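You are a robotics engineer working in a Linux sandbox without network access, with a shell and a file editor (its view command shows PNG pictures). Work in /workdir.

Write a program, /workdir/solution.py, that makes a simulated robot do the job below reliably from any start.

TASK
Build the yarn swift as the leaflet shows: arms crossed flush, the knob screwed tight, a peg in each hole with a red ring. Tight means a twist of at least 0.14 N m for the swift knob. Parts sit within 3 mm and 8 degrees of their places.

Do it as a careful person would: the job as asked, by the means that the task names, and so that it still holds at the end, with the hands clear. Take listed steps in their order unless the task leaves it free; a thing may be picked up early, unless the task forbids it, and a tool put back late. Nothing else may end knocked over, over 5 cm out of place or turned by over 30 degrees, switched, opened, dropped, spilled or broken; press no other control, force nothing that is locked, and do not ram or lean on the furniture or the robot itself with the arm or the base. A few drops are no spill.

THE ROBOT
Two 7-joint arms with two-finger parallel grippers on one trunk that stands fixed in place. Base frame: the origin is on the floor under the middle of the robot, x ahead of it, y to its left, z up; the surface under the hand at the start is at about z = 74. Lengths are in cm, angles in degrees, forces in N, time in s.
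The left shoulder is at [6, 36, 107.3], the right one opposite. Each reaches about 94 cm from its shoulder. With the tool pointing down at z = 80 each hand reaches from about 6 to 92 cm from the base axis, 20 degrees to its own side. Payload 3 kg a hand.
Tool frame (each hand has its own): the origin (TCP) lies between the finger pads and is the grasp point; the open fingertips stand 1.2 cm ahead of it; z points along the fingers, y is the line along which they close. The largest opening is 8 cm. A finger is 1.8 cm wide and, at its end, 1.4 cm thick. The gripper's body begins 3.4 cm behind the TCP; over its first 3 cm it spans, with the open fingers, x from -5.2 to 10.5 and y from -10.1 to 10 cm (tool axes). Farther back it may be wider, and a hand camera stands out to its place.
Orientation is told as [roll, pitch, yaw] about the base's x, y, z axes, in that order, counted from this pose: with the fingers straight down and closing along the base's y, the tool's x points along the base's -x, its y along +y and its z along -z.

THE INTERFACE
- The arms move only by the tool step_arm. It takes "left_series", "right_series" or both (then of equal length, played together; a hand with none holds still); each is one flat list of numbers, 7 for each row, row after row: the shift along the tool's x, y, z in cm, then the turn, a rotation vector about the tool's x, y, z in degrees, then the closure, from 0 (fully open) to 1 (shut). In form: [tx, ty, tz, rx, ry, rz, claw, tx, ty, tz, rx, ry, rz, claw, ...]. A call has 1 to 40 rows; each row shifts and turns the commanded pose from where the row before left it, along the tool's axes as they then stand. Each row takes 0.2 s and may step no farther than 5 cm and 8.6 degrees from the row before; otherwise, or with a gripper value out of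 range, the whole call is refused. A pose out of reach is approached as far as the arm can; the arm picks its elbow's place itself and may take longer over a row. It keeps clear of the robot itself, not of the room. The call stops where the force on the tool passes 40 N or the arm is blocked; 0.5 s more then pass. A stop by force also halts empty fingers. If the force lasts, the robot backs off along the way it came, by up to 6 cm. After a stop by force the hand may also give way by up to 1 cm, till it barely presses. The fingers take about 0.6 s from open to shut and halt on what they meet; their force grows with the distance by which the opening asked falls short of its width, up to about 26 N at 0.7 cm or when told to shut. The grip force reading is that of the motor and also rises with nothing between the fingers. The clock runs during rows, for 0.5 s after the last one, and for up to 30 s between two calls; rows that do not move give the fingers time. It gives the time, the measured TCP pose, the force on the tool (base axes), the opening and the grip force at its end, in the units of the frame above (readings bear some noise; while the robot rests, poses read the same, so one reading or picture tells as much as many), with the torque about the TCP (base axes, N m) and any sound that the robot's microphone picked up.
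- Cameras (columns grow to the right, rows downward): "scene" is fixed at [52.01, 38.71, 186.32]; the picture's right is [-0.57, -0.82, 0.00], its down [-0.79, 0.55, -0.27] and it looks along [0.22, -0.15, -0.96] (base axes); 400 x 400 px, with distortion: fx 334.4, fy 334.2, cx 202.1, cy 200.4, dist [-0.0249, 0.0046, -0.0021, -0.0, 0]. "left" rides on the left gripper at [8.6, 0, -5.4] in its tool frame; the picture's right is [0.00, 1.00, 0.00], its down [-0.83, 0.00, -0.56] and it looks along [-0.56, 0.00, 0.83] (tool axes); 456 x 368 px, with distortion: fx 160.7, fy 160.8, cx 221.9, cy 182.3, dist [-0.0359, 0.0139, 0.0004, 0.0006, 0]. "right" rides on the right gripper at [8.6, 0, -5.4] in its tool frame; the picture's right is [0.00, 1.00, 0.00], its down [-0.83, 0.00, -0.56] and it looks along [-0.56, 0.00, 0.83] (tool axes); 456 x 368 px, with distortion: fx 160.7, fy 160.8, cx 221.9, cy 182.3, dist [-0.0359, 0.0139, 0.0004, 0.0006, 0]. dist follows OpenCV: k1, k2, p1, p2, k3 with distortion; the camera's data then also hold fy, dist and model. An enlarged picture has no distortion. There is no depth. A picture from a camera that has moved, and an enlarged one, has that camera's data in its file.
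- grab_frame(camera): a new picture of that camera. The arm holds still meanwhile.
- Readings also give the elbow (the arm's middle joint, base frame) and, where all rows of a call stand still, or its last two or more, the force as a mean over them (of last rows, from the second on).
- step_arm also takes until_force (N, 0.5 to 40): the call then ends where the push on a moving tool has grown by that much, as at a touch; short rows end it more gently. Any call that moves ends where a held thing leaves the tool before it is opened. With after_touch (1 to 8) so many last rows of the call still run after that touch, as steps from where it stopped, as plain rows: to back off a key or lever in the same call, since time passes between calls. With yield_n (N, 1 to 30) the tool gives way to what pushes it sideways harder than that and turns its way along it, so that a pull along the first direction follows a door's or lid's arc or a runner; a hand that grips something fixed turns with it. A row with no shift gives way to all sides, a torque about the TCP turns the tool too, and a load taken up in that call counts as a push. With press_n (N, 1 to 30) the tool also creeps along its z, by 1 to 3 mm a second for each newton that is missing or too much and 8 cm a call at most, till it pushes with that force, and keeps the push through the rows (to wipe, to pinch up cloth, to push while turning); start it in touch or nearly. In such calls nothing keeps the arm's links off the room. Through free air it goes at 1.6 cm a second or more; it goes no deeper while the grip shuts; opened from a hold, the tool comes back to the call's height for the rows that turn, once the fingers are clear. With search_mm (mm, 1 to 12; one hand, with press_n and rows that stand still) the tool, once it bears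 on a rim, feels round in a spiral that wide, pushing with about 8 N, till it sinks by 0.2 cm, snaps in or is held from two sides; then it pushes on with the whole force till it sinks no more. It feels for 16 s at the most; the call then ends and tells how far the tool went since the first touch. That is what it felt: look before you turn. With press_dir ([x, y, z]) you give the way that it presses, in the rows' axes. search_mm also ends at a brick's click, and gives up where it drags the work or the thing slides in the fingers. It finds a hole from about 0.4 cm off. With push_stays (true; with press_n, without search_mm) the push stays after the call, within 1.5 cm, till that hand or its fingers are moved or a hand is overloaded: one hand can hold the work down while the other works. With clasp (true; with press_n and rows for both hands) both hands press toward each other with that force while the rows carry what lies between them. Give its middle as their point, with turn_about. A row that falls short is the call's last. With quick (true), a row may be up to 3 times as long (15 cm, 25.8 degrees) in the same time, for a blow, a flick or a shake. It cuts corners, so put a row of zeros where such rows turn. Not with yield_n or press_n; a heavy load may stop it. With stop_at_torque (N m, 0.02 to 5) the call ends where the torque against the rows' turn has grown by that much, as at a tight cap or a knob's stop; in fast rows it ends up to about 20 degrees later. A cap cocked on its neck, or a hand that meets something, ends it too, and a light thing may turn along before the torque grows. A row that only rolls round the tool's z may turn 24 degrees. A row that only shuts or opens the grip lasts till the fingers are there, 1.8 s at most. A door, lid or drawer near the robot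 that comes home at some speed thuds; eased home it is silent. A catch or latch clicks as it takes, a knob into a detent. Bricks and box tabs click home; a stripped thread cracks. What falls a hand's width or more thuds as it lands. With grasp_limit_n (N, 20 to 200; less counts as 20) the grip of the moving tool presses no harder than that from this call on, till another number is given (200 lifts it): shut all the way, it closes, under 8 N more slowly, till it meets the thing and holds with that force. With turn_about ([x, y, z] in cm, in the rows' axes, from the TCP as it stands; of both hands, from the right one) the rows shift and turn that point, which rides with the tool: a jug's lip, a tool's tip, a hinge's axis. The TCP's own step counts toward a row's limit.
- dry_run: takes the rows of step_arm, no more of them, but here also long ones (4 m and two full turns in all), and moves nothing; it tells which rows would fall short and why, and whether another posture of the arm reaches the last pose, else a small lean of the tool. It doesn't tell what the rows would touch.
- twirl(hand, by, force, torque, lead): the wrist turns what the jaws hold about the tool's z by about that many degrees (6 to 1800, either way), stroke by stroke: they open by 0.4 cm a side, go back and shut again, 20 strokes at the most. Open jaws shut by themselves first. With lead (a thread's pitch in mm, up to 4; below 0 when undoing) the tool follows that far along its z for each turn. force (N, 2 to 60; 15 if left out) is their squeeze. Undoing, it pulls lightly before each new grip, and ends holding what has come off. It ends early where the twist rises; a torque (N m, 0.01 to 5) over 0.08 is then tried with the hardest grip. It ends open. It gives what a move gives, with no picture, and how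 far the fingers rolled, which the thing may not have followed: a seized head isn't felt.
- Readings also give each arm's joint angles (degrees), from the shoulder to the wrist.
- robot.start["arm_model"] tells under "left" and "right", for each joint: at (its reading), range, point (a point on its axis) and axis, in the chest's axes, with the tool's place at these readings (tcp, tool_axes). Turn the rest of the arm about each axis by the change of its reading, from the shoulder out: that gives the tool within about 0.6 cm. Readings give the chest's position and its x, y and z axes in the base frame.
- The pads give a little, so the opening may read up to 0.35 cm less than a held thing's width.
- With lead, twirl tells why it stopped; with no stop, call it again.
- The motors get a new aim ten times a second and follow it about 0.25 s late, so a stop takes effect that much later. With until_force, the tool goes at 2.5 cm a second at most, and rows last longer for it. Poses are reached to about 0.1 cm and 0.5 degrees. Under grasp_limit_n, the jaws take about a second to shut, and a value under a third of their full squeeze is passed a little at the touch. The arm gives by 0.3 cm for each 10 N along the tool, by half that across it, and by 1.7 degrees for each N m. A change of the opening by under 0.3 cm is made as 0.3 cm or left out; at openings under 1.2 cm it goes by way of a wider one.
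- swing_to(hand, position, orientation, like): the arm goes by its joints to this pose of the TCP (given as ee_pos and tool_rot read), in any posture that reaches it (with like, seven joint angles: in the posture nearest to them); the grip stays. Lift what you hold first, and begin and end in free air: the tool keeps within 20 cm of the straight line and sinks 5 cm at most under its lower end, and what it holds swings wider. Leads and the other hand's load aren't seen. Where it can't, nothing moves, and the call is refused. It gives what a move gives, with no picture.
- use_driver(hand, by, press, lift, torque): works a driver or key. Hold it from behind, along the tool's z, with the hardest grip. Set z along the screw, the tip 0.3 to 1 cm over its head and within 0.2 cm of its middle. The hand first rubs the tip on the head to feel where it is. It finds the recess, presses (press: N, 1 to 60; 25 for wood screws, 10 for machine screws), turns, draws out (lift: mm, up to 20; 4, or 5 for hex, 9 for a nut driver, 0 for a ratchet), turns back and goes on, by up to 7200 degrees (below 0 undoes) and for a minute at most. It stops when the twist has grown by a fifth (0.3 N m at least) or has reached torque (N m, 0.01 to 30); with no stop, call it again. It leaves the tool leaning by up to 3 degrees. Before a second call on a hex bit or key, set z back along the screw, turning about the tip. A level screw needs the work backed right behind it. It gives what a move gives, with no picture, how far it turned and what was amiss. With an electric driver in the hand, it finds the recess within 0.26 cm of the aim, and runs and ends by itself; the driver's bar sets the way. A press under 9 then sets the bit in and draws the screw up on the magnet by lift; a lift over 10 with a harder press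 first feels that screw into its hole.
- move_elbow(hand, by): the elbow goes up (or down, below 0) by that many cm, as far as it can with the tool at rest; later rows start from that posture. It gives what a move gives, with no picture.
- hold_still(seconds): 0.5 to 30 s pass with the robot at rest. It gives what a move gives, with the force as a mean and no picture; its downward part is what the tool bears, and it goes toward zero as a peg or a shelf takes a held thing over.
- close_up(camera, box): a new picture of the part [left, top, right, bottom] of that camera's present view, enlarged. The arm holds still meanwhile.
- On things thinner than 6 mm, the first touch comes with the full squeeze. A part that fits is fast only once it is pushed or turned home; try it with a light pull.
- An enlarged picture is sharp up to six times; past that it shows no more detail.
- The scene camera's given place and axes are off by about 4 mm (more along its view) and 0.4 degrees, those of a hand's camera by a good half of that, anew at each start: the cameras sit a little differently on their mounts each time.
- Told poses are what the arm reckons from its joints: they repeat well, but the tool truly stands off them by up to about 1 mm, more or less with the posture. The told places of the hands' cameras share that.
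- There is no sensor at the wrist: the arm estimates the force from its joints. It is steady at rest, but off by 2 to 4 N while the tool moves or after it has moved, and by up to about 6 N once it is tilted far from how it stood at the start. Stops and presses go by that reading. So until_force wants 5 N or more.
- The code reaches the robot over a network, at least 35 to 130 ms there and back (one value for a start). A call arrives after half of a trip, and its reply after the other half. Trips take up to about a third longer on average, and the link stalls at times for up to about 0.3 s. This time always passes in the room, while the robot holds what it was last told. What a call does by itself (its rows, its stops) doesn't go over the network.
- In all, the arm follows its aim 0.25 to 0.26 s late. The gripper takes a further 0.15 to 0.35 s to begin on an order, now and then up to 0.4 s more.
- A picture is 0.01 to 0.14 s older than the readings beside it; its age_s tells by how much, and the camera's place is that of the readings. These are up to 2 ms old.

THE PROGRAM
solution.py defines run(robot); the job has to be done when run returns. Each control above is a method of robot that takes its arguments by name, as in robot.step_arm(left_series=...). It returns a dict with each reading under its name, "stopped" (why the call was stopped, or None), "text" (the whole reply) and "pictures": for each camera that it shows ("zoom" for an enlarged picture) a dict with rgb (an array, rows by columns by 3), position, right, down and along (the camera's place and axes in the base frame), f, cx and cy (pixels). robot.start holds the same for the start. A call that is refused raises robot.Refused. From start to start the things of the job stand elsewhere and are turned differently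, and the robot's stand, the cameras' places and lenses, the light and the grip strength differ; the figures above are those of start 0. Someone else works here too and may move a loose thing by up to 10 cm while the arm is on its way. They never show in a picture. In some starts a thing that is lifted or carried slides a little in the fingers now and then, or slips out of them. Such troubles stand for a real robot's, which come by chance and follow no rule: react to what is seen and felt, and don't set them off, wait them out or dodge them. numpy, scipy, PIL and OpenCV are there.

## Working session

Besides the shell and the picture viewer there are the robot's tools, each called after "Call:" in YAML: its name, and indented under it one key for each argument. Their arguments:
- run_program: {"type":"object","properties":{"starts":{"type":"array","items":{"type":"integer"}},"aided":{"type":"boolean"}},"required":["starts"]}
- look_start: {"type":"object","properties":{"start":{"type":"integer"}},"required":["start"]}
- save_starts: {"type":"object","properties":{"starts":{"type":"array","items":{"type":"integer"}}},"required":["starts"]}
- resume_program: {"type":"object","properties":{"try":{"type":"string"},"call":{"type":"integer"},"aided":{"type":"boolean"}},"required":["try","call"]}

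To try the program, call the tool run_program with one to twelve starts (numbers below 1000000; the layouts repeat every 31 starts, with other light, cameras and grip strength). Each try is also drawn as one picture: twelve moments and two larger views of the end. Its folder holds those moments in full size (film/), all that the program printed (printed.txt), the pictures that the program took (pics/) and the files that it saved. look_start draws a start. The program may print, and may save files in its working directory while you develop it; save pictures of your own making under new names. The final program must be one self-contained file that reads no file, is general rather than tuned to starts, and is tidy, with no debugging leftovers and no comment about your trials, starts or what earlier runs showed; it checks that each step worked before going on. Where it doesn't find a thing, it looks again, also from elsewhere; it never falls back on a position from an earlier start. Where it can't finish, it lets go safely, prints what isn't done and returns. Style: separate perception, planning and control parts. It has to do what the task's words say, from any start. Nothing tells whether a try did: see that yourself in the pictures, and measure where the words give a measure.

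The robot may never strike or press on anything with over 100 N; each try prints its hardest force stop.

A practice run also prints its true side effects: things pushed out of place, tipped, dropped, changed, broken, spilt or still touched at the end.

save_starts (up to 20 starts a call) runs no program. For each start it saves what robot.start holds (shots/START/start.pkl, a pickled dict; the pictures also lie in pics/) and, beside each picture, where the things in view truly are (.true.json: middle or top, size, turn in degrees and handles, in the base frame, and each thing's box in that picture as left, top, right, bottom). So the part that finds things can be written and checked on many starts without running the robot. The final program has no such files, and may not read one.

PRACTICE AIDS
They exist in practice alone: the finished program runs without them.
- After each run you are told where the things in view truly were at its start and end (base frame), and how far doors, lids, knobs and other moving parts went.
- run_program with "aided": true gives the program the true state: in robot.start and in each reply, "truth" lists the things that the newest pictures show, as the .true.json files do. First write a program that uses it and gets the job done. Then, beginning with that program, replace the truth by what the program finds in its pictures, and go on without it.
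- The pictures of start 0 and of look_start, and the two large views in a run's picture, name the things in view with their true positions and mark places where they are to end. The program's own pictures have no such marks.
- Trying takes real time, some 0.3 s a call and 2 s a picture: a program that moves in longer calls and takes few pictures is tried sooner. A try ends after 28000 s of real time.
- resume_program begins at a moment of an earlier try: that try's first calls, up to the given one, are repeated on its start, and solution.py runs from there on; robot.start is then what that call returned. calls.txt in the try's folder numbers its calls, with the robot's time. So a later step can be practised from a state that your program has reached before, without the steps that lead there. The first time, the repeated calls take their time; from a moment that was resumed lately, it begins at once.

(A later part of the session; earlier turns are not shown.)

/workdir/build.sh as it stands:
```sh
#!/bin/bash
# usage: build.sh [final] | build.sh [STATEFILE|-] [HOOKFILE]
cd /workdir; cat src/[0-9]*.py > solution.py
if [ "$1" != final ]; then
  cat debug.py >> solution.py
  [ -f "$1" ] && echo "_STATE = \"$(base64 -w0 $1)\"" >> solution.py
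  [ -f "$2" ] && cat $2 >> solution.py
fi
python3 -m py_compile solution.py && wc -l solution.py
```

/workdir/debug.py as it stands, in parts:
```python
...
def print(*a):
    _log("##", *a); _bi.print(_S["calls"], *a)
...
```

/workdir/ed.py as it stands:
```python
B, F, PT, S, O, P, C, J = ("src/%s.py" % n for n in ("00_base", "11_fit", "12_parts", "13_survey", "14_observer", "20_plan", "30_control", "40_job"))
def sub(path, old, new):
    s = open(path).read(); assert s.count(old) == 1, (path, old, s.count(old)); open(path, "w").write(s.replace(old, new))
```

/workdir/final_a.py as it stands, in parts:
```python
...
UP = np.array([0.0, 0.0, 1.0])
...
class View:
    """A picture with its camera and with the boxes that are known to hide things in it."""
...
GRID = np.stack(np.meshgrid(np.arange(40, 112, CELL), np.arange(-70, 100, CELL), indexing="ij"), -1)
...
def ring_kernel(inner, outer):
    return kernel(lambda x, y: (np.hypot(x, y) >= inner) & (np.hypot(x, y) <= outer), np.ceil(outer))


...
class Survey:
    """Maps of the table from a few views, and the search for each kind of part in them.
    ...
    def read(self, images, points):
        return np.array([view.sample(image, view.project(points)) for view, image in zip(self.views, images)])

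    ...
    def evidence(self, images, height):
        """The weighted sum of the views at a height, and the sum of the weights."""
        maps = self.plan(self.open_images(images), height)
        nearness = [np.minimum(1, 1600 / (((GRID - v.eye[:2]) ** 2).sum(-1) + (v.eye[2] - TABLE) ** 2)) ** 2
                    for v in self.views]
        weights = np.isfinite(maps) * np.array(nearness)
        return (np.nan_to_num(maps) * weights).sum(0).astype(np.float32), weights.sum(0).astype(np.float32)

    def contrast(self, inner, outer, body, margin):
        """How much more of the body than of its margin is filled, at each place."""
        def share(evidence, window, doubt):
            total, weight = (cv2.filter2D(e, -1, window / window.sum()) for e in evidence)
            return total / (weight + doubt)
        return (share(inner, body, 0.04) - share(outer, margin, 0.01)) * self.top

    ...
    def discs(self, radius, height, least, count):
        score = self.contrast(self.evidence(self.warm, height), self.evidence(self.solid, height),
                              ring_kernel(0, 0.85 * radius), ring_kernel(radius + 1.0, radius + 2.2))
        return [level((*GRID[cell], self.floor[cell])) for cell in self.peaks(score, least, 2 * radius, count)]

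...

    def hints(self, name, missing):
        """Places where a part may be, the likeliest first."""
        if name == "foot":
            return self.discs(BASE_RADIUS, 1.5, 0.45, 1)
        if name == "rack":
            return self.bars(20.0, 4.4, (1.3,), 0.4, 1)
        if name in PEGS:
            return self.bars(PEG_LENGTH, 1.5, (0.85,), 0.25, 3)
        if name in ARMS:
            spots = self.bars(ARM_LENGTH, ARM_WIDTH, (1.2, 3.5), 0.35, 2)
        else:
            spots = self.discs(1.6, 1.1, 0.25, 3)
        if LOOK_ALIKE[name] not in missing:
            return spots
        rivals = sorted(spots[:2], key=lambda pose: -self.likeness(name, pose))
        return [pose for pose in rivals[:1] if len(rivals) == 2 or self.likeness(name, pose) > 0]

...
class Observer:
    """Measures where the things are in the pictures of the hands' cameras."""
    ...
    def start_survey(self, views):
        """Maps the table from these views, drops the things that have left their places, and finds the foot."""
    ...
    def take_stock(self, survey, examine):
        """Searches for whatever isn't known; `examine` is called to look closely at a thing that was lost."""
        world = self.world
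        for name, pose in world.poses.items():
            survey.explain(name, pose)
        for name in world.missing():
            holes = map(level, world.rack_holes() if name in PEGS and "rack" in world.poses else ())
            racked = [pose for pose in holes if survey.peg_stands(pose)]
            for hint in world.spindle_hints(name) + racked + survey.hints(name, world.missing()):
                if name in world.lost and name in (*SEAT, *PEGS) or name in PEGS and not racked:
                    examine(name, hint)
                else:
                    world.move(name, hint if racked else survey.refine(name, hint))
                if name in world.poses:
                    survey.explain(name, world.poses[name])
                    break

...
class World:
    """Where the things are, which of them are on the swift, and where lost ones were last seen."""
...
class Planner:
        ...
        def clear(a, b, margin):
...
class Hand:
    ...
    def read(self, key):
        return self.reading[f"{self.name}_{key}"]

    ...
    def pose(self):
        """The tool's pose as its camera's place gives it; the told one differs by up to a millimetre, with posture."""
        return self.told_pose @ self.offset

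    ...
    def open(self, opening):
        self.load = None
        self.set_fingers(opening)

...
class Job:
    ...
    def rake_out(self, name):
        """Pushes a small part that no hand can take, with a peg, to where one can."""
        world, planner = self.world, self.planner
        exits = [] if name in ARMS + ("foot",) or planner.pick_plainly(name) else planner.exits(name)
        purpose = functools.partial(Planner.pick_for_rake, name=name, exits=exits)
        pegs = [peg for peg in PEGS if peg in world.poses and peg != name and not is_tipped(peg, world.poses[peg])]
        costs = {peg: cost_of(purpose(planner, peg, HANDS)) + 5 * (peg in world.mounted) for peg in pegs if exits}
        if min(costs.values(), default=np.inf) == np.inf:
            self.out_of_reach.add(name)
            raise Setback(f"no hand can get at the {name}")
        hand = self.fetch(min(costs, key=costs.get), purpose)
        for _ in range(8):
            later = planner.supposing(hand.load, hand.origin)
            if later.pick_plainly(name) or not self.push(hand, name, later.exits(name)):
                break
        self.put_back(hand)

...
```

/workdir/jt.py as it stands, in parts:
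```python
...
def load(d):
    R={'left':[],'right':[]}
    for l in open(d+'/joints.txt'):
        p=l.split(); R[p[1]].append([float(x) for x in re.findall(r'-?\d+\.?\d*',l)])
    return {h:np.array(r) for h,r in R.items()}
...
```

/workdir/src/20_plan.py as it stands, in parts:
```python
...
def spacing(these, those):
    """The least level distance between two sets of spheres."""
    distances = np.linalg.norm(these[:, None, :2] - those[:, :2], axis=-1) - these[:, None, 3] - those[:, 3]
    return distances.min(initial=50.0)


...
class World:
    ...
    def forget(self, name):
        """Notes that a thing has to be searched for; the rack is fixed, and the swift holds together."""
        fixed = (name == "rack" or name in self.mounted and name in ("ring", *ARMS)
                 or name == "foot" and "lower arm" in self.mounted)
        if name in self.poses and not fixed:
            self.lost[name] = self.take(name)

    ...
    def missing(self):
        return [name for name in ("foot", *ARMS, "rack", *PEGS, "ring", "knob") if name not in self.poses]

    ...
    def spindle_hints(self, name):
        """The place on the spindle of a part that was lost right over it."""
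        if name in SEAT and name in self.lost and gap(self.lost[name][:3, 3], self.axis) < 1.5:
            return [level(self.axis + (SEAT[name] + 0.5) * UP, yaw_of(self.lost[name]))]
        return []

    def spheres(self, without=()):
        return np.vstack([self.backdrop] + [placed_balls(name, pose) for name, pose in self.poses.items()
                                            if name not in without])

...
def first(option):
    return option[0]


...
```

```bash
cd /workdir; cat > t20.py <<'EOF'
import sys,glob,pickle,re
exec("".join(open(f).read() for f in sorted(glob.glob('/workdir/src/[0-9]*.py'))))
np.set_printoptions(precision=2,suppress=True,linewidth=200)
def mk(d): return View(dict(rgb=d['rgb'],f=d['focal'][0],fy=d['focal'][1],cx=d['centre'][0],cy=d['centre'][1],dist=d['lens']),d['camera'],d['tool'],d['screens'])
_p=Survey.peaks; LOG=[]
def peaks(score,least,apart,count):
    if abs(apart-3.2)<.01 and not LOG: LOG.append([(GRID[c].tolist(),round(float(score[c]),2)) for c in _p(score,0.1,apart,4)])
    return _p(score,least,apart,count)
Survey.peaks=staticmethod(peaks)
fs=sorted(glob.glob('runs/*/s001.pkl'))[::-1][int(sys.argv[1])::int(sys.argv[2])][:int(sys.argv[3])]
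for f in fs:
    d=pickle.load(open(f,'rb'))
    if d['world']['poses']: continue
    w=World(); o=Observer(w); LOG.clear(); s=o.start_survey([mk(v) for v in d['views']]); o.take_stock(s,lambda *a:None)
    r=lambda n: w.poses[n][:2,3].round(0).tolist() if n in w.poses else None
    print(f[5:17],[x[1] for x in LOG[0]],'ring',r('ring'),'knob',r('knob'), LOG[0] if len(sys.argv)>4 else '',flush=True)
EOF
time python3 t20.py 0 1 1 v; (python3 t20.py 0 2 35 > /tmp/a.txt & python3 t20.py 1 2 35 > /tmp/b.txt; wait); cat /tmp/a.txt /tmp/b.txt | sort > base20.txt; sed 's/ring.*//; s/.*\[/[/' base20.txt | tr -d ',' | tr '\n' ' '
```

```text
100_start224 [0.96, 0.66, 0.53, 0.29] ring [57.0, 31.0] knob [74.0, -11.0] [([73.5, -11.5], 0.96), ([56.5, 30.0], 0.66), ([71.0, -4.5], 0.53), ([70.5, 26.5], 0.29)]
[0.98 0.98 0.3 0.3]  [0.98 0.98 0.34 0.26]  [0.98 0.98 0.34 0.32]  [0.98 0.89 0.49 0.46]  [0.96 0.94 0.25 0.21]  [0.98 0.98 0.58 0.44]  [0.98 0.95 0.52 0.5]  [0.98 0.78 0.73 0.36]  [0.97 0.88 0.5 0.5]  [0.95 0.77 0.52 0.47]  [0.98 0.72 0.48 0.22]  [0.97 0.93 0.43 0.4]  [0.96 0.95 0.56 0.4]  [0.98 0.97 0.44 0.38]  [0.95 0.95 0.41 0.36]  [0.98 0.98 0.34 0.26]  [0.98 0.9 0.38 0.34]  [0.98 0.96 0.25 0.25]  [0.98 0.98 0.3 0.27]  [0.97 0.93 0.58 0.57]  [0.98 0.92 0.51 0.47]  [0.98 0.95 0.27 0.26]  [0.98 0.97 0.41 0.38]  [0.98 0.96 0.31 0.26]  [0.98 0.94 0.57 0.28]  [0.98 0.98 0.54 0.3]  [0.97 0.95 0.47 0.3]  [0.98 0.96 0.64 0.48]  [0.98 0.84 0.41 0.33]  [0.97 0.95 0.52 0.5]  [0.95 0.78 0.45 0.4]  [0.98 0.96 0.5 0.43]  [0.98 0.98 0.38 0.22]  [0.95 0.93 0.41 0.33]  [0.96 0.95 0.54 0.41]  [0.98 0.86 0.42 0.25]  [0.98 0.89 0.48 0.33]  [0.98 0.97 0.64 0.33]  [0.97 0.94 0.65 0.57]  [0.98 0.97 0.34 0.19]  [0.97 0.97 0.6 0.41]  [0.96 0.95 0.65 0.54]  [0.93 0.92 0.54 0.43]  [0.98 0.97 0.41 0.39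]  [0.98 0.95 0.31 0.21]  [0.97 0.91 0.44 0.33]  [0.96 0.73 0.47 0.44]  [0.98 0.98 0.54 0.45]  [0.96 0.94 0.32 0.28]  [0.92 0.86 0.51 0.5]  [0.98 0.95 0.73 0.37]  [0.98 0.9 0.61 0.57]  [0.98 0.96 0.49 0.46]  [0.98 0.98 0.5 0.45]  [0.97 0.97 0.4 0.24]  [0.98 0.93 0.52 0.29]  [0.98 0.9 0.63 0.52]  [0.97 0.97 0.43 0.41]  [0.96 0.95 0.61 0.39]  [0.98 0.97 0.6 0.58]  [0.98 0.97 0.37 0.33]  [0.97 0.96 0.38 0.36]  [0.95 0.92 0.69 0.58]  [0.98 0.97 0.35 0.29]  [0.98 0.94 0.48 0.42]  [0.97 0.96 0.51 0.33]  [0.98 0.75 0.47 0.3]  [0.98 0.98 0.64 0.36]  [0.96 0.96 0.55 0.43]  [0.96 0.66 0.53 0.29]  
real	0m5.706s
user	0m6.713s
sys	0m0.346s
```

```bash
cd /workdir; grep -n "def spacing" -A6 src/*.py | cut -c1-150; grep -n "def spheres" -A6 src/20_plan.py; grep -n "\.hints(" src/*.py; cat > e3.py <<'EOF'
import sys; sys.path.insert(0,'/workdir')
from ed import *
sub(S,'''    def hints(self, name, missing):
        """Places where a part may be, the likeliest first."""
''','''    def hints(self, name, missing, taken=np.zeros((0, 4))):
        """Places where a part may be, the likeliest first; `taken` are balls round the things that it can't lie on."""
''')
sub(S,'''            spots = self.discs(1.6, 1.1, 0.25, 3)
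''','''            spots = [pose for pose in self.discs(1.6, 1.1, 0.25, 8)
                     if spacing(np.r_[pose[:3, 3] + UP, 0.5][None], taken) > 0][:3]
''')
sub(O,'''            for hint in world.spindle_hints(name) + racked + survey.hints(name, world.missing()):
''','''            taken = world.spheres(world.poses if name in world.lost else ())
            for hint in world.spindle_hints(name) + racked + survey.hints(name, world.missing(), taken):
''')
sub(J,'''            self.out_of_reach.add(name)
''','''            self.out_of_reach.add(name)
            world.forget(name)
''')
EOF
python3 e3.py; python3 - <<'EOF'
s=open('/workdir/t20.py').read()
s=s.replace("fs=sorted(","""_h=Survey.hints
def hints(s,name,missing,taken=np.zeros((0,4))):
    if name=='ring':
        sc=s.contrast(s.evidence(s.warm,1.1),s.evidence(s.solid,1.1),ring_kernel(0,0.85*1.6),ring_kernel(2.6,3.8))
        LOG.append([(GRID[c].tolist(),round(float(sc[c]),2)) for c in _p(sc,0.1,3.2,8) if spacing(np.r_[GRID[c],s.floor[c]+1,0.5][None],taken)>0][:3])
    return _h(s,name,missing,taken)
Survey.hints=hints
fs=sorted(""")
open('/workdir/t20.py','w').write(s)
EOF
(python3 t20.py 0 2 35 > /tmp/a.txt & python3 t20.py 1 2 35 > /tmp/b.txt; wait); cat /tmp/a.txt /tmp/b.txt | sort > new20.txt; sed 's/ring.*//; s/.*\[/[/' new20.txt | tr -d ',' | tr '\n' ' '; echo; diff <(sed 's/ \[[^]]*\] ring/ ring/' base20.txt) <(sed 's/ \[[^]]*\] ring/ ring/' new20.txt)
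```

```text
src/20_plan.py:90:def spacing(these, those):
src/20_plan.py-91-    """The least level distance between two sets of spheres."""
src/20_plan.py-92-    distances = np.linalg.norm(these[:, None, :2] - those[:, :2], axis=-1) - these[:, None, 3] - those[:, 3]
src/20_plan.py-93-    return distances.min(initial=50.0)
src/20_plan.py-94-
src/20_plan.py-95-
src/20_plan.py-96-def lowest(pose, boxes):
291:    def spheres(self, without=()):
292-        return np.vstack([self.backdrop] + [placed_balls(name, pose) for name, pose in self.poses.items()
293-                                            if name not in without])
294-
295-    def screens(self, without=()):
296-        return [(pose, part_of(name).boxes) for name, pose in self.poses.items() if name not in without]
297-
src/14_observer.py:185:            for hint in survey.hints("foot", ()):
src/14_observer.py:197:            for hint in world.spindle_hints(name) + racked + survey.hints(name, world.missing()):
[0.98 0.98]  [0.98 0.98 0.22]  [0.98 0.98]  [0.98 0.89]  [0.96 0.94]  [0.98 0.98]  [0.98 0.95]  [0.98 0.78 0.33]  [0.97 0.88]  [0.95 0.77 0.47]  [0.98 0.72]  [0.97 0.93 0.35]  [0.96 0.95]  [0.98 0.97]  [0.95 0.95]  [0.98 0.98 0.22]  [0.98 0.9]  [0.98 0.96]  [0.98 0.98]  [0.97 0.93]  [0.98 0.92 0.39]  [0.98 0.95 0.17]  [0.98 0.97 0.17]  [0.98 0.96]  [0.98 0.94]  [0.98 0.98]  [0.97 0.95]  [0.98 0.96]  [0.98 0.84]  [0.97 0.95]  [0.95 0.78 0.45]  [0.98 0.96]  [0.98 0.98 0.2]  [0.95 0.93]  [0.96 0.95]  [0.98 0.86]  [0.98 0.89]  [0.98 0.97]  [0.97 0.94 0.2]  [0.98 0.97]  [0.97 0.97 0.31]  [0.96 0.95]  [0.93 0.92]  [0.98 0.97 0.18]  [0.98 0.95]  [0.97 0.91 0.27]  [0.96 0.73 0.28]  [0.98 0.98]  [0.96 0.94]  [0.92 0.86]  [0.98 0.95]  [0.98 0.9 0.4]  [0.98 0.96]  [0.98 0.98 0.16]  [0.97 0.97]  [0.98 0.93 0.29]  [0.98 0.9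]  [0.97 0.97]  [0.96 0.95]  [0.98 0.97 0.25]  [0.98 0.97]  [0.97 0.96 0.34]  [0.95 0.92]  [0.98 0.97]  [0.98 0.94]  [0.97 0.96 0.2]  [0.98 0.75 0.3]  [0.98 0.98 0.29]  [0.96 0.96 0.32]  [0.96 0.53]  
70c70
< 100_start224 ring [57.0, 31.0] knob [74.0, -11.0] 
---
> 100_start224 ring [71.0, -4.0] knob [74.0, -11.0] 
```

```bash
cd /workdir; diff <(cat src/[0-9]*.py) final_a.py; ./build.sh final; awk 'length>120' solution.py | wc -l; grep -c "_HOOK\|pickle" solution.py; cp solution.py final_b.py; timeout 100 python3 t11.py 7 10 | cut -c1-260
```

```text
676,677c676,677
<     def hints(self, name, missing, taken=np.zeros((0, 4))):
<         """Places where a part may be, the likeliest first; `taken` are balls round the things that it can't lie on."""
---
>     def hints(self, name, missing):
>         """Places where a part may be, the likeliest first."""
687,688c687
<             spots = [pose for pose in self.discs(1.6, 1.1, 0.25, 8)
<                      if spacing(np.r_[pose[:3, 3] + UP, 0.5][None], taken) > 0][:3]
---
>             spots = self.discs(1.6, 1.1, 0.25, 3)
924,925c923
<             taken = world.spheres(world.poses if name in world.lost else ())
<             for hint in world.spindle_hints(name) + racked + survey.hints(name, world.missing(), taken):
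---
>             for hint in world.spindle_hints(name) + racked + survey.hints(name, world.missing()):
2319d2316
<             world.forget(name)
2545 solution.py
0
0
7 foot:l t0 c1.7 | LAY [59.  7.] l0 | ring:r t0 c1.8 | lower:l t0 c1.7 | upper:l t0 c3.9 | knob:r t0 c2.6 | peg 4:r t0 c2.3 | peg 3:r t0 c2.5 | peg 2:r t0 c2.9 | peg 1:r t8 c3.9 3s
10 foot:l t0 c1.9 | LAY [63.  1.] l0 | peg 4:r t0 c4.8(10s) | PUSH [-4.  0.] l30 | RACKED | knob:r t8 c3.3 | LAY [ 81. -45.] l0 | ring:r t24 c5.1 | lower:l t8 c3.1 | upper:l t0 c3.5 | knob:r t0 c1.9 | peg 4:r t0 c2.3 | peg 3:r t0 c2.5 | peg 1:r t0 c3.0 | peg 2
```

Call:
run_program:
  starts: [224,226,227,228,229,230,231,232,233,234,235]

```text
start 224: the program ran to its end; ended at 784 s after 732 calls; force stops 0; side effects: none; picture: runs/101_start224/film.png
truly, at the start (base frame, cm): swift foot middle [69.3, 10.5, 78.2], turned -97.0 degrees; bearing ring middle [71.3, -4.3, 74.5], turned 28.0 degrees; lower swift arm middle [72.8, 27.5, 75.0], turned 167.0 degrees; upper swift arm middle [81.5, 45.6, 75.0], turned -31.0 degrees; skein peg middle [76.0, -21.0, 79.9], turned -90.0 degrees; skein peg middle [76.0, -26.0, 79.9], turned -90.0 degrees; skein peg middle [76.0, -31.0, 79.9], turned -90.0 degrees; skein peg middle [76.0, -36.0, 79.9], turned -90.0 degrees; swift knob middle [73.2, -11.6, 75.3], turned 34.0 degrees
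truly, at the end (base frame, cm): swift foot middle [62.3, 2.9, 78.2], turned -176.0 degrees; lower swift arm middle [62.3, 3.0, 80.0], turned 78.0 degrees; upper swift arm middle [62.3, 2.9, 80.0], turned -13.0 degrees; skein peg middle [50.6, 5.6, 84.9], turned -57.0 degrees; skein peg middle [73.9, 0.3, 84.9], turned -66.0 degrees; skein peg middle [59.8, -8.8, 84.9], turned -150.0 degrees; skein peg middle [64.8, 14.7, 84.9], turned -102.0 degrees; swift knob middle [62.3, 2.9, 82.5], turned -3.0 degrees
setback: the lower arm slipped out of the fingers
setback: the lower arm slipped out of the fingers
The swift is built.

start 226: the program ran to its end; ended at 699 s after 655 calls; force stops 0; side effects: none; picture: runs/101_start226/film.png
truly, at the start (base frame, cm): swift foot middle [65.3, 14.2, 78.2], turned -162.0 degrees; bearing ring middle [82.5, 10.5, 74.5], turned 133.0 degrees; lower swift arm middle [72.0, 31.3, 75.0], turned -11.0 degrees; upper swift arm middle [76.7, 54.0, 75.0], turned 23.0 degrees; skein peg middle [76.0, -11.0, 79.9], turned -90.0 degrees; skein peg middle [76.0, -16.0, 79.9], turned -90.0 degrees; skein peg middle [76.0, -21.0, 79.9], turned -90.0 degrees; skein peg middle [76.0, -26.0, 79.9], turned -90.0 degrees; swift knob middle [65.6, -5.4, 75.3], turned -122.0 degrees
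truly, at the end (base frame, cm): swift foot middle [60.3, 5.0, 78.2], turned 155.0 degrees; lower swift arm middle [60.4, 5.0, 80.0], turned -107.0 degrees; upper swift arm middle [60.3, 5.0, 80.0], turned -17.0 degrees; skein peg middle [48.9, 8.6, 84.9], turned -62.0 degrees; skein peg middle [56.8, -6.5, 84.9], turned -130.0 degrees; skein peg middle [71.8, 1.4, 84.9], turned -64.0 degrees; skein peg middle [64.0, 16.5, 84.9], turned -119.0 degrees; swift knob middle [60.3, 5.0, 82.5], turned 125.0 degrees
The swift is built.

start 227: the program ran to its end; ended at 786 s after 680 calls; force stops 0; side effects: none; picture: runs/101_start227/film.png
truly, at the start (base frame, cm): swift foot middle [78.8, 10.1, 78.2], turned 140.0 degrees; bearing ring middle [87.4, -5.3, 74.5], turned 16.0 degrees; lower swift arm middle [85.9, 28.0, 75.0], turned 6.0 degrees; upper swift arm middle [77.8, 41.6, 75.0], turned -11.0 degrees; skein peg middle [76.0, -21.0, 79.9], turned -90.0 degrees; skein peg middle [76.0, -26.0, 79.9], turned -90.0 degrees; skein peg middle [76.0, -31.0, 79.9], turned -90.0 degrees; skein peg middle [76.0, -36.0, 79.9], turned -90.0 degrees; swift knob middle [85.9, -39.1, 75.3], turned 147.0 degrees
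truly, at the end (base frame, cm): swift foot middle [61.4, 3.9, 78.2], turned 91.0 degrees; lower swift arm middle [61.4, 4.0, 80.0], turned -113.0 degrees; upper swift arm middle [61.4, 4.0, 80.0], turned -24.0 degrees; skein peg middle [50.4, 8.8, 84.9], turned -69.0 degrees; skein peg middle [72.4, -0.9, 84.9], turned -69.0 degrees; skein peg middle [56.6, -7.0, 84.9], turned -158.0 degrees; skein peg middle [66.1, 15.0, 84.9], turned -113.0 degrees; swift knob middle [61.4, 3.9, 82.5], turned -90.0 degrees
setback: moved: foot
setback: the ring slipped out of the fingers
The swift is built.

start 228: the program ran to its end; ended at 703 s after 647 calls; force stops 0; side effects: none; picture: runs/101_start228/film.png
truly, at the start (base frame, cm): swift foot middle [66.7, 18.1, 78.2], turned -156.0 degrees; bearing ring middle [67.5, -6.5, 74.5], turned 33.0 degrees; lower swift arm middle [86.3, 22.2, 75.0], turned 100.0 degrees; upper swift arm middle [83.9, 60.8, 75.0], turned -158.0 degrees; skein peg middle [76.0, -11.0, 79.9], turned -90.0 degrees; skein peg middle [76.0, -16.0, 79.9], turned -90.0 degrees; skein peg middle [76.0, -21.0, 79.9], turned -90.0 degrees; skein peg middle [76.0, -26.0, 79.9], turned -90.0 degrees; swift knob middle [70.1, -30.1, 75.3], turned -6.0 degrees
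truly, at the end (base frame, cm): swift foot middle [61.3, 3.8, 78.2], turned 122.0 degrees; lower swift arm middle [61.3, 3.9, 80.0], turned 81.0 degrees; upper swift arm middle [61.3, 3.9, 80.0], turned 170.0 degrees; skein peg middle [49.4, 6.0, 84.9], turned -54.0 degrees; skein peg middle [59.4, -8.0, 84.9], turned -122.0 degrees; skein peg middle [73.1, 1.8, 84.9], turned -55.0 degrees; skein peg middle [63.2, 15.8, 84.9], turned -110.0 degrees; swift knob middle [61.3, 3.8, 82.5], turned 123.0 degrees
setback: no hand can take the lower arm
The swift is built.

start 229: the program ran to its end; ended at 642 s after 625 calls; force stops 0; side effects: none; picture: runs/101_start229/film.png
truly, at the start (base frame, cm): swift foot middle [75.5, -2.6, 78.2], turned 108.0 degrees; bearing ring middle [73.0, -24.3, 74.5], turned 24.0 degrees; lower swift arm middle [84.8, 18.1, 75.0], turned -157.0 degrees; upper swift arm middle [84.2, 46.9, 75.0], turned -37.0 degrees; skein peg middle [81.0, -21.0, 79.9], turned -90.0 degrees; skein peg middle [81.0, -26.0, 79.9], turned -90.0 degrees; skein peg middle [81.0, -31.0, 79.9], turned -90.0 degrees; skein peg middle [81.0, -36.0, 79.9], turned -90.0 degrees; swift knob middle [63.5, -26.6, 75.3], turned 133.0 degrees
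truly, at the end (base frame, cm): swift foot middle [66.1, -3.1, 78.2], turned 23.0 degrees; lower swift arm middle [66.0, -3.1, 80.0], turned -11.0 degrees; upper swift arm middle [66.0, -3.1, 80.0], turned -100.0 degrees; skein peg middle [68.1, 8.7, 84.9], turned -127.0 degrees; skein peg middle [63.9, -15.0, 84.9], turned -151.0 degrees; skein peg middle [54.3, -0.9, 84.9], turned -56.0 degrees; skein peg middle [77.8, -5.4, 84.9], turned -10.0 degrees; swift knob middle [66.1, -3.1, 82.5], turned 135.0 degrees
The swift is built.

start 230: the program ran to its end; ended at 715 s after 643 calls; force stops 0; side effects: none; picture: runs/101_start230/film.png
truly, at the start (base frame, cm): swift foot middle [83.9, 1.1, 78.2], turned 84.0 degrees; bearing ring middle [85.1, -34.3, 74.5], turned -138.0 degrees; lower swift arm middle [81.3, 25.8, 75.0], turned -45.0 degrees; upper swift arm middle [77.2, 53.7, 75.0], turned -18.0 degrees; skein peg middle [76.0, -11.0, 79.9], turned -90.0 degrees; skein peg middle [76.0, -16.0, 79.9], turned -90.0 degrees; skein peg middle [76.0, -21.0, 79.9], turned -90.0 degrees; skein peg middle [76.0, -26.0, 79.9], turned -90.0 degrees; swift knob middle [63.7, -7.3, 75.3], turned -17.0 degrees
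truly, at the end (base frame, cm): swift foot middle [60.6, 5.0, 78.2], turned 13.0 degrees; lower swift arm middle [60.7, 5.0, 80.0], turned -179.0 degrees; upper swift arm middle [60.7, 5.0, 80.0], turned -89.0 degrees; skein peg middle [61.0, -7.0, 84.9], turned -132.0 degrees; skein peg middle [48.7, 4.8, 84.9], turned -22.0 degrees; skein peg middle [60.4, 17.0, 84.9], turned -133.0 degrees; skein peg middle [72.7, 5.1, 84.9], turned -10.0 degrees; swift knob middle [60.6, 5.0, 82.5], turned 47.0 degrees
The swift is built.

start 231: the program ran to its end; ended at 669 s after 619 calls; force stops 0; side effects: none; picture: runs/101_start231/film.png
truly, at the start (base frame, cm): swift foot middle [72.1, 6.2, 78.2], turned 171.0 degrees; bearing ring middle [84.2, -6.2, 74.5], turned 94.0 degrees; lower swift arm middle [79.3, 21.8, 75.0], turned 170.0 degrees; upper swift arm middle [92.8, 36.9, 75.0], turned -171.0 degrees; skein peg middle [81.0, -16.0, 79.9], turned -90.0 degrees; skein peg middle [81.0, -21.0, 79.9], turned -90.0 degrees; skein peg middle [81.0, -26.0, 79.9], turned -90.0 degrees; skein peg middle [81.0, -31.0, 79.9], turned -90.0 degrees; swift knob middle [72.1, -34.3, 75.3], turned 98.0 degrees
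truly, at the end (base frame, cm): swift foot middle [65.0, -1.1, 78.2], turned 96.0 degrees; lower swift arm middle [65.0, -1.1, 80.0], turned 66.0 degrees; upper swift arm middle [65.0, -1.1, 80.0], turned 156.0 degrees; skein peg middle [54.1, 3.8, 84.9], turned -68.0 degrees; skein peg middle [76.0, -6.0, 84.9], turned -70.0 degrees; skein peg middle [60.2, -12.1, 84.9], turned -153.0 degrees; skein peg middle [69.8, 9.9, 84.9], turned -119.0 degrees; swift knob middle [65.0, -1.1, 82.5], turned -138.0 degrees
The swift is built.

start 232: the program ran to its end; ended at 1460 s after 905 calls; force stops 0; side effects: none; picture: runs/101_start232/film.png
truly, at the start (base frame, cm): swift foot middle [82.2, 23.9, 78.2], turned 42.0 degrees; bearing ring middle [61.6, 8.5, 74.5], turned -84.0 degrees; lower swift arm middle [74.9, 45.8, 75.0], turned 22.0 degrees; upper swift arm middle [84.9, 65.2, 75.0], turned 2.0 degrees; skein peg middle [76.0, -1.0, 79.9], turned -90.0 degrees; skein peg middle [76.0, -6.0, 79.9], turned -90.0 degrees; skein peg middle [76.0, -11.0, 79.9], turned -90.0 degrees; skein peg middle [76.0, -16.0, 79.9], turned -90.0 degrees; swift knob middle [82.4, -1.6, 75.3], turned -44.0 degrees
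truly, at the end (base frame, cm): swift foot middle [59.0, 9.1, 78.2], turned 24.0 degrees; bearing ring middle [66.0, -12.4, 74.5], turned -82.0 degrees; lower swift arm middle [74.9, 45.8, 75.0], turned 22.0 degrees; upper swift arm middle [84.9, 65.2, 75.0], turned 2.0 degrees; skein peg middle [76.0, -1.0, 79.9], turned -93.0 degrees; skein peg middle [76.0, -6.0, 79.9], turned -90.0 degrees; skein peg middle [76.0, -11.0, 79.9], turned -90.0 degrees; skein peg middle [76.0, -16.0, 79.9], turned -90.0 degrees; swift knob middle [82.4, -1.6, 75.3], turned -44.0 degrees
setback: the knob isn't where it was last seen
setback: the knob isn't where it was last seen
setback: the knob isn't where it was last seen
setback: the knob isn't where it was last seen
setback: the knob isn't where it was last seen
setback: the knob isn't where it was last seen
setback: the knob isn't where it was last seen
setback: the knob isn't where it was last seen
setback: the knob isn't where it was last seen
setback: the knob isn't where it was last seen
setback: the knob isn't where it was last seen
Not done: the ring isn't mounted; the lower arm isn't mounted; the upper arm isn't mounted; the knob isn't mounted; the knob isn't tight; peg 1 isn't in a red hole; peg 2 isn't in a red hole; peg 3 isn't in a red hole; peg 4 isn't in a red hole

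start 233: the program ran to its end; ended at 710 s after 650 calls; force stops 0; side effects: none; picture: runs/101_start233/film.png
truly, at the start (base frame, cm): swift foot middle [66.3, 16.8, 78.2], turned 117.0 degrees; bearing ring middle [65.6, 1.0, 74.5], turned -74.0 degrees; lower swift arm middle [79.2, 32.9, 75.0], turned -3.0 degrees; upper swift arm middle [77.1, 48.6, 75.0], turned 33.0 degrees; skein peg middle [76.0, -16.0, 79.9], turned -90.0 degrees; skein peg middle [76.0, -21.0, 79.9], turned -90.0 degrees; skein peg middle [76.0, -26.0, 79.9], turned -90.0 degrees; skein peg middle [76.0, -31.0, 79.9], turned -90.0 degrees; swift knob middle [85.2, -0.9, 75.3], turned -79.0 degrees
truly, at the end (base frame, cm): swift foot middle [59.1, 10.8, 78.2], turned 49.0 degrees; lower swift arm middle [59.0, 10.9, 80.0], turned -101.0 degrees; upper swift arm middle [59.0, 10.9, 80.0], turned -11.0 degrees; skein peg middle [47.3, 13.3, 84.9], turned -50.0 degrees; skein peg middle [70.8, 8.5, 84.9], turned -55.0 degrees; skein peg middle [56.8, -0.9, 84.9], turned -147.0 degrees; skein peg middle [61.3, 22.7, 84.9], turned -105.0 degrees; swift knob middle [59.1, 10.8, 82.5], turned -36.0 degrees
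The swift is built.

start 234: the program ran to its end; ended at 699 s after 653 calls; force stops 0; side effects: none; picture: runs/101_start234/film.png
truly, at the start (base frame, cm): swift foot middle [74.5, 3.5, 78.2], turned -175.0 degrees; bearing ring middle [62.9, 16.7, 74.5], turned 116.0 degrees; lower swift arm middle [73.5, 30.7, 75.0], turned -9.0 degrees; upper swift arm middle [78.2, 46.5, 75.0], turned -170.0 degrees; skein peg middle [76.0, -16.0, 79.9], turned -90.0 degrees; skein peg middle [76.0, -21.0, 79.9], turned -90.0 degrees; skein peg middle [76.0, -26.0, 79.9], turned -90.0 degrees; skein peg middle [76.0, -31.0, 79.9], turned -90.0 degrees; swift knob middle [67.3, -13.9, 75.3], turned -19.0 degrees
truly, at the end (base frame, cm): swift foot middle [63.0, 1.3, 78.2], turned 89.0 degrees; lower swift arm middle [62.9, 1.3, 80.0], turned 170.0 degrees; upper swift arm middle [62.9, 1.3, 80.0], turned 81.0 degrees; skein peg middle [61.0, -10.6, 84.9], turned -144.0 degrees; skein peg middle [51.1, 3.3, 84.9], turned -36.0 degrees; skein peg middle [64.9, 13.1, 84.9], turned -144.0 degrees; skein peg middle [74.8, -0.8, 84.9], turned -15.0 degrees; swift knob middle [63.0, 1.3, 82.5], turned 35.0 degrees
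The swift is built.

start 235: the program ran to its end; ended at 696 s after 620 calls; force stops 0; side effects: none; picture: runs/101_start235/film.png
truly, at the start (base frame, cm): swift foot middle [75.8, 34.2, 78.2], turned -97.0 degrees; bearing ring middle [80.0, 11.1, 74.5], turned -115.0 degrees; lower swift arm middle [73.5, 49.1, 75.0], turned -3.0 degrees; upper swift arm middle [85.4, 62.2, 75.0], turned -178.0 degrees; skein peg middle [76.0, -1.0, 79.9], turned -90.0 degrees; skein peg middle [76.0, -6.0, 79.9], turned -90.0 degrees; skein peg middle [76.0, -11.0, 79.9], turned -90.0 degrees; skein peg middle [76.0, -16.0, 79.9], turned -90.0 degrees; swift knob middle [71.9, 6.4, 75.3], turned 168.0 degrees
truly, at the end (base frame, cm): swift foot middle [59.0, 7.8, 78.2], turned 177.0 degrees; lower swift arm middle [58.9, 7.8, 80.0], turned -103.0 degrees; upper swift arm middle [58.9, 7.8, 80.0], turned 167.0 degrees; skein peg middle [61.6, 19.5, 84.9], turned -87.0 degrees; skein peg middle [56.3, -3.9, 84.9], turned -156.0 degrees; skein peg middle [47.3, 10.6, 84.9], turned -70.0 degrees; skein peg middle [70.6, 5.0, 84.9], turned -35.0 degrees; swift knob middle [59.0, 7.8, 82.5], turned 155.0 degrees
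The swift is built.
```

```bash
cd /workdir; python3 - <<'EOF'
import cv2,numpy as np
ns=(224,226,227,228,229,230,231,233,234,235)
ims=[cv2.imread(f'runs/101_start{n}/film.png')[600:,120:520].copy() for n in ns]
for i,n in zip(ims,ns): cv2.putText(i,str(n),(4,22),0,.8,(0,0,255),2)
cv2.imwrite('/tmp/m1.png',cv2.resize(np.vstack([np.hstack(ims[:5]),np.hstack(ims[5:])]),None,fx=.8,fy=.8,interpolation=cv2.INTER_AREA))
EOF
ls runs/101_start232/pics/*.png | wc -l; grep -h "start 1[0-9][0-9]\b" /dev/null; ls -d runs/*start{108,139,170,201} 2>/dev/null
```

```text
332
runs/013_start108
runs/042_start170
runs/059_start201
```

View /tmp/m1.png

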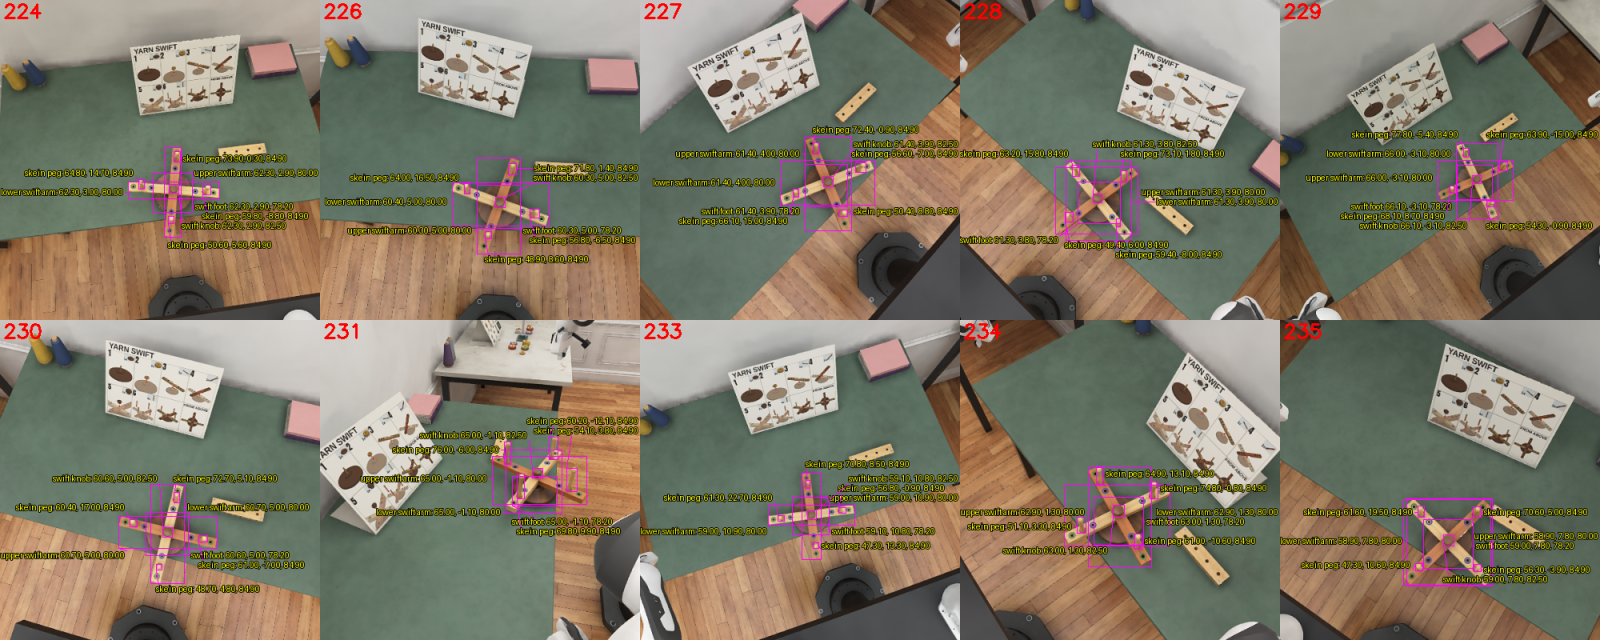

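View /workdir/runs/101_start232/film.png

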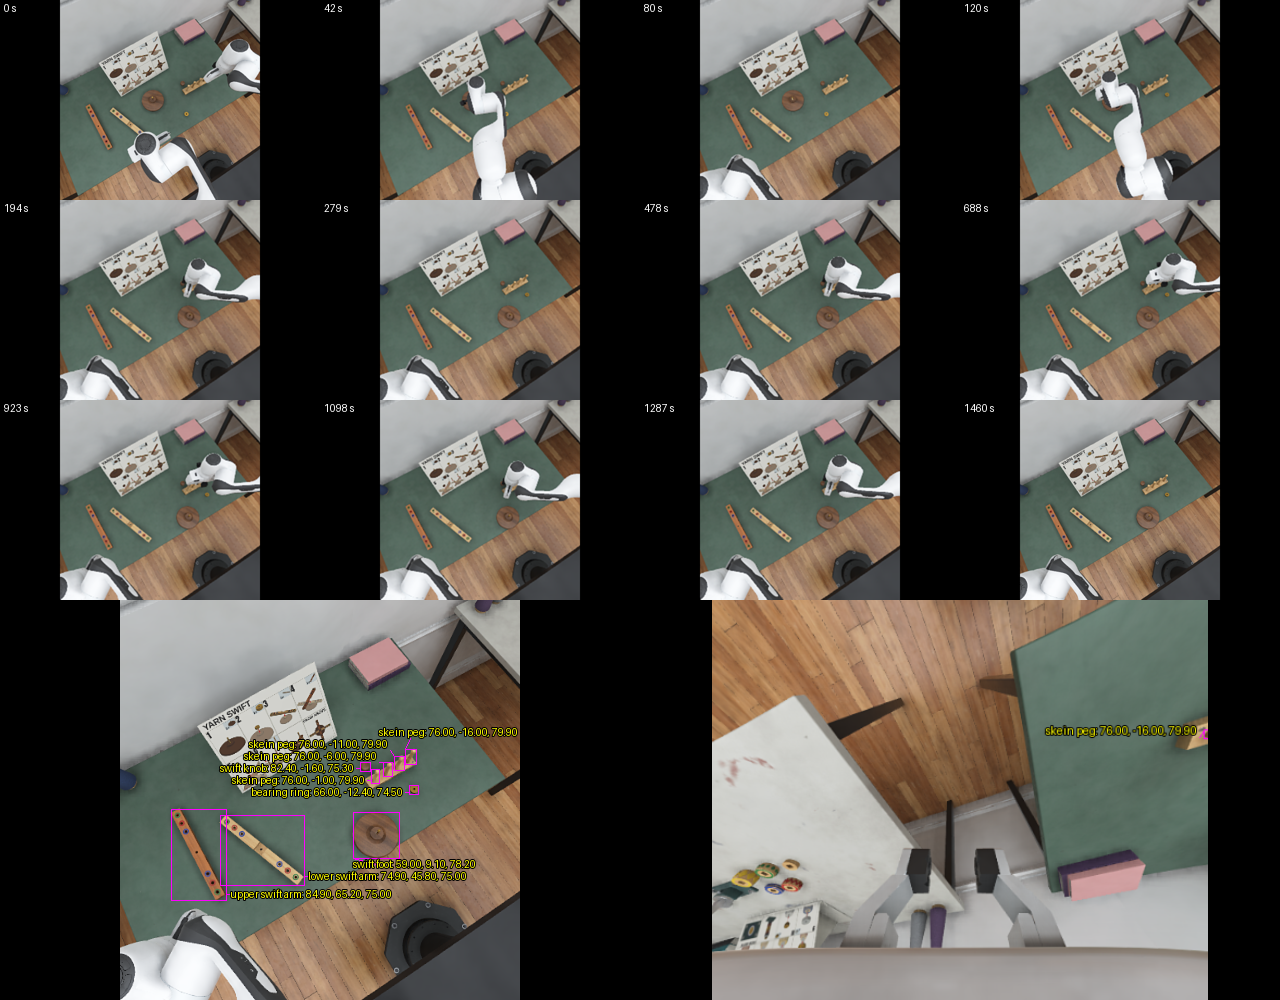

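```bash
cd /workdir/runs/101_start232; python3 - <<'EOF'
import glob,json,cv2,numpy as np
fs=sorted(glob.glob('pics/*.png'),key=lambda f:int(f.split('/')[1].split('_')[0]))
L=[l.split() for l in open('calls.txt')]
P=[l for l in L if l[3] in('grab_frame','close_up')]
print(len(fs),len(P))
off=len(fs)-len(P)
sel=[]
for f,l in zip(fs[off:],P):
    if 180<float(l[1])<300:
        j=json.load(open(f[:-3]+'json')); sel.append((f,l[0],l[1],np.round(j['position'],0).tolist()))
print(' '.join('%s@%s'%(s[0][5:-4],s[1]) for s in sel))
ims=[cv2.resize(cv2.imread(s[0]),(304,245)) for s in sel[:20]]
for i,s in zip(ims,sel): cv2.putText(i,s[1],(3,16),0,.6,(0,0,255),2)
cv2.imwrite('/tmp/m1.png',np.vstack([np.hstack(ims[k:k+5]) for k in range(0,20,5)]))
EOF
cd /workdir; grep -h "push\|knob sup" runs/059_start201/log.txt | head -12 | cut -c1-150
```

```text
332 329
152_right@130 153_zoom@131 154_zoom@132 162_right@139 163_zoom@140 164_zoom@141 175_right@150 176_zoom@151 177_zoom@152 178_zoom@153 182_right@157 183_zoom@158 189_right@163 190_zoom@164 191_zoom@165 209_right@182 210_zoom@183 214_right@186 217_right@189 220_right@192 224_right@195 225_zoom@196 228_right@199 229_zoom@200 232_right@203 233_zoom@204 239_left@209 240_zoom@210 246_left@216 247_zoom@217 255_left@224 256_zoom@225
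```

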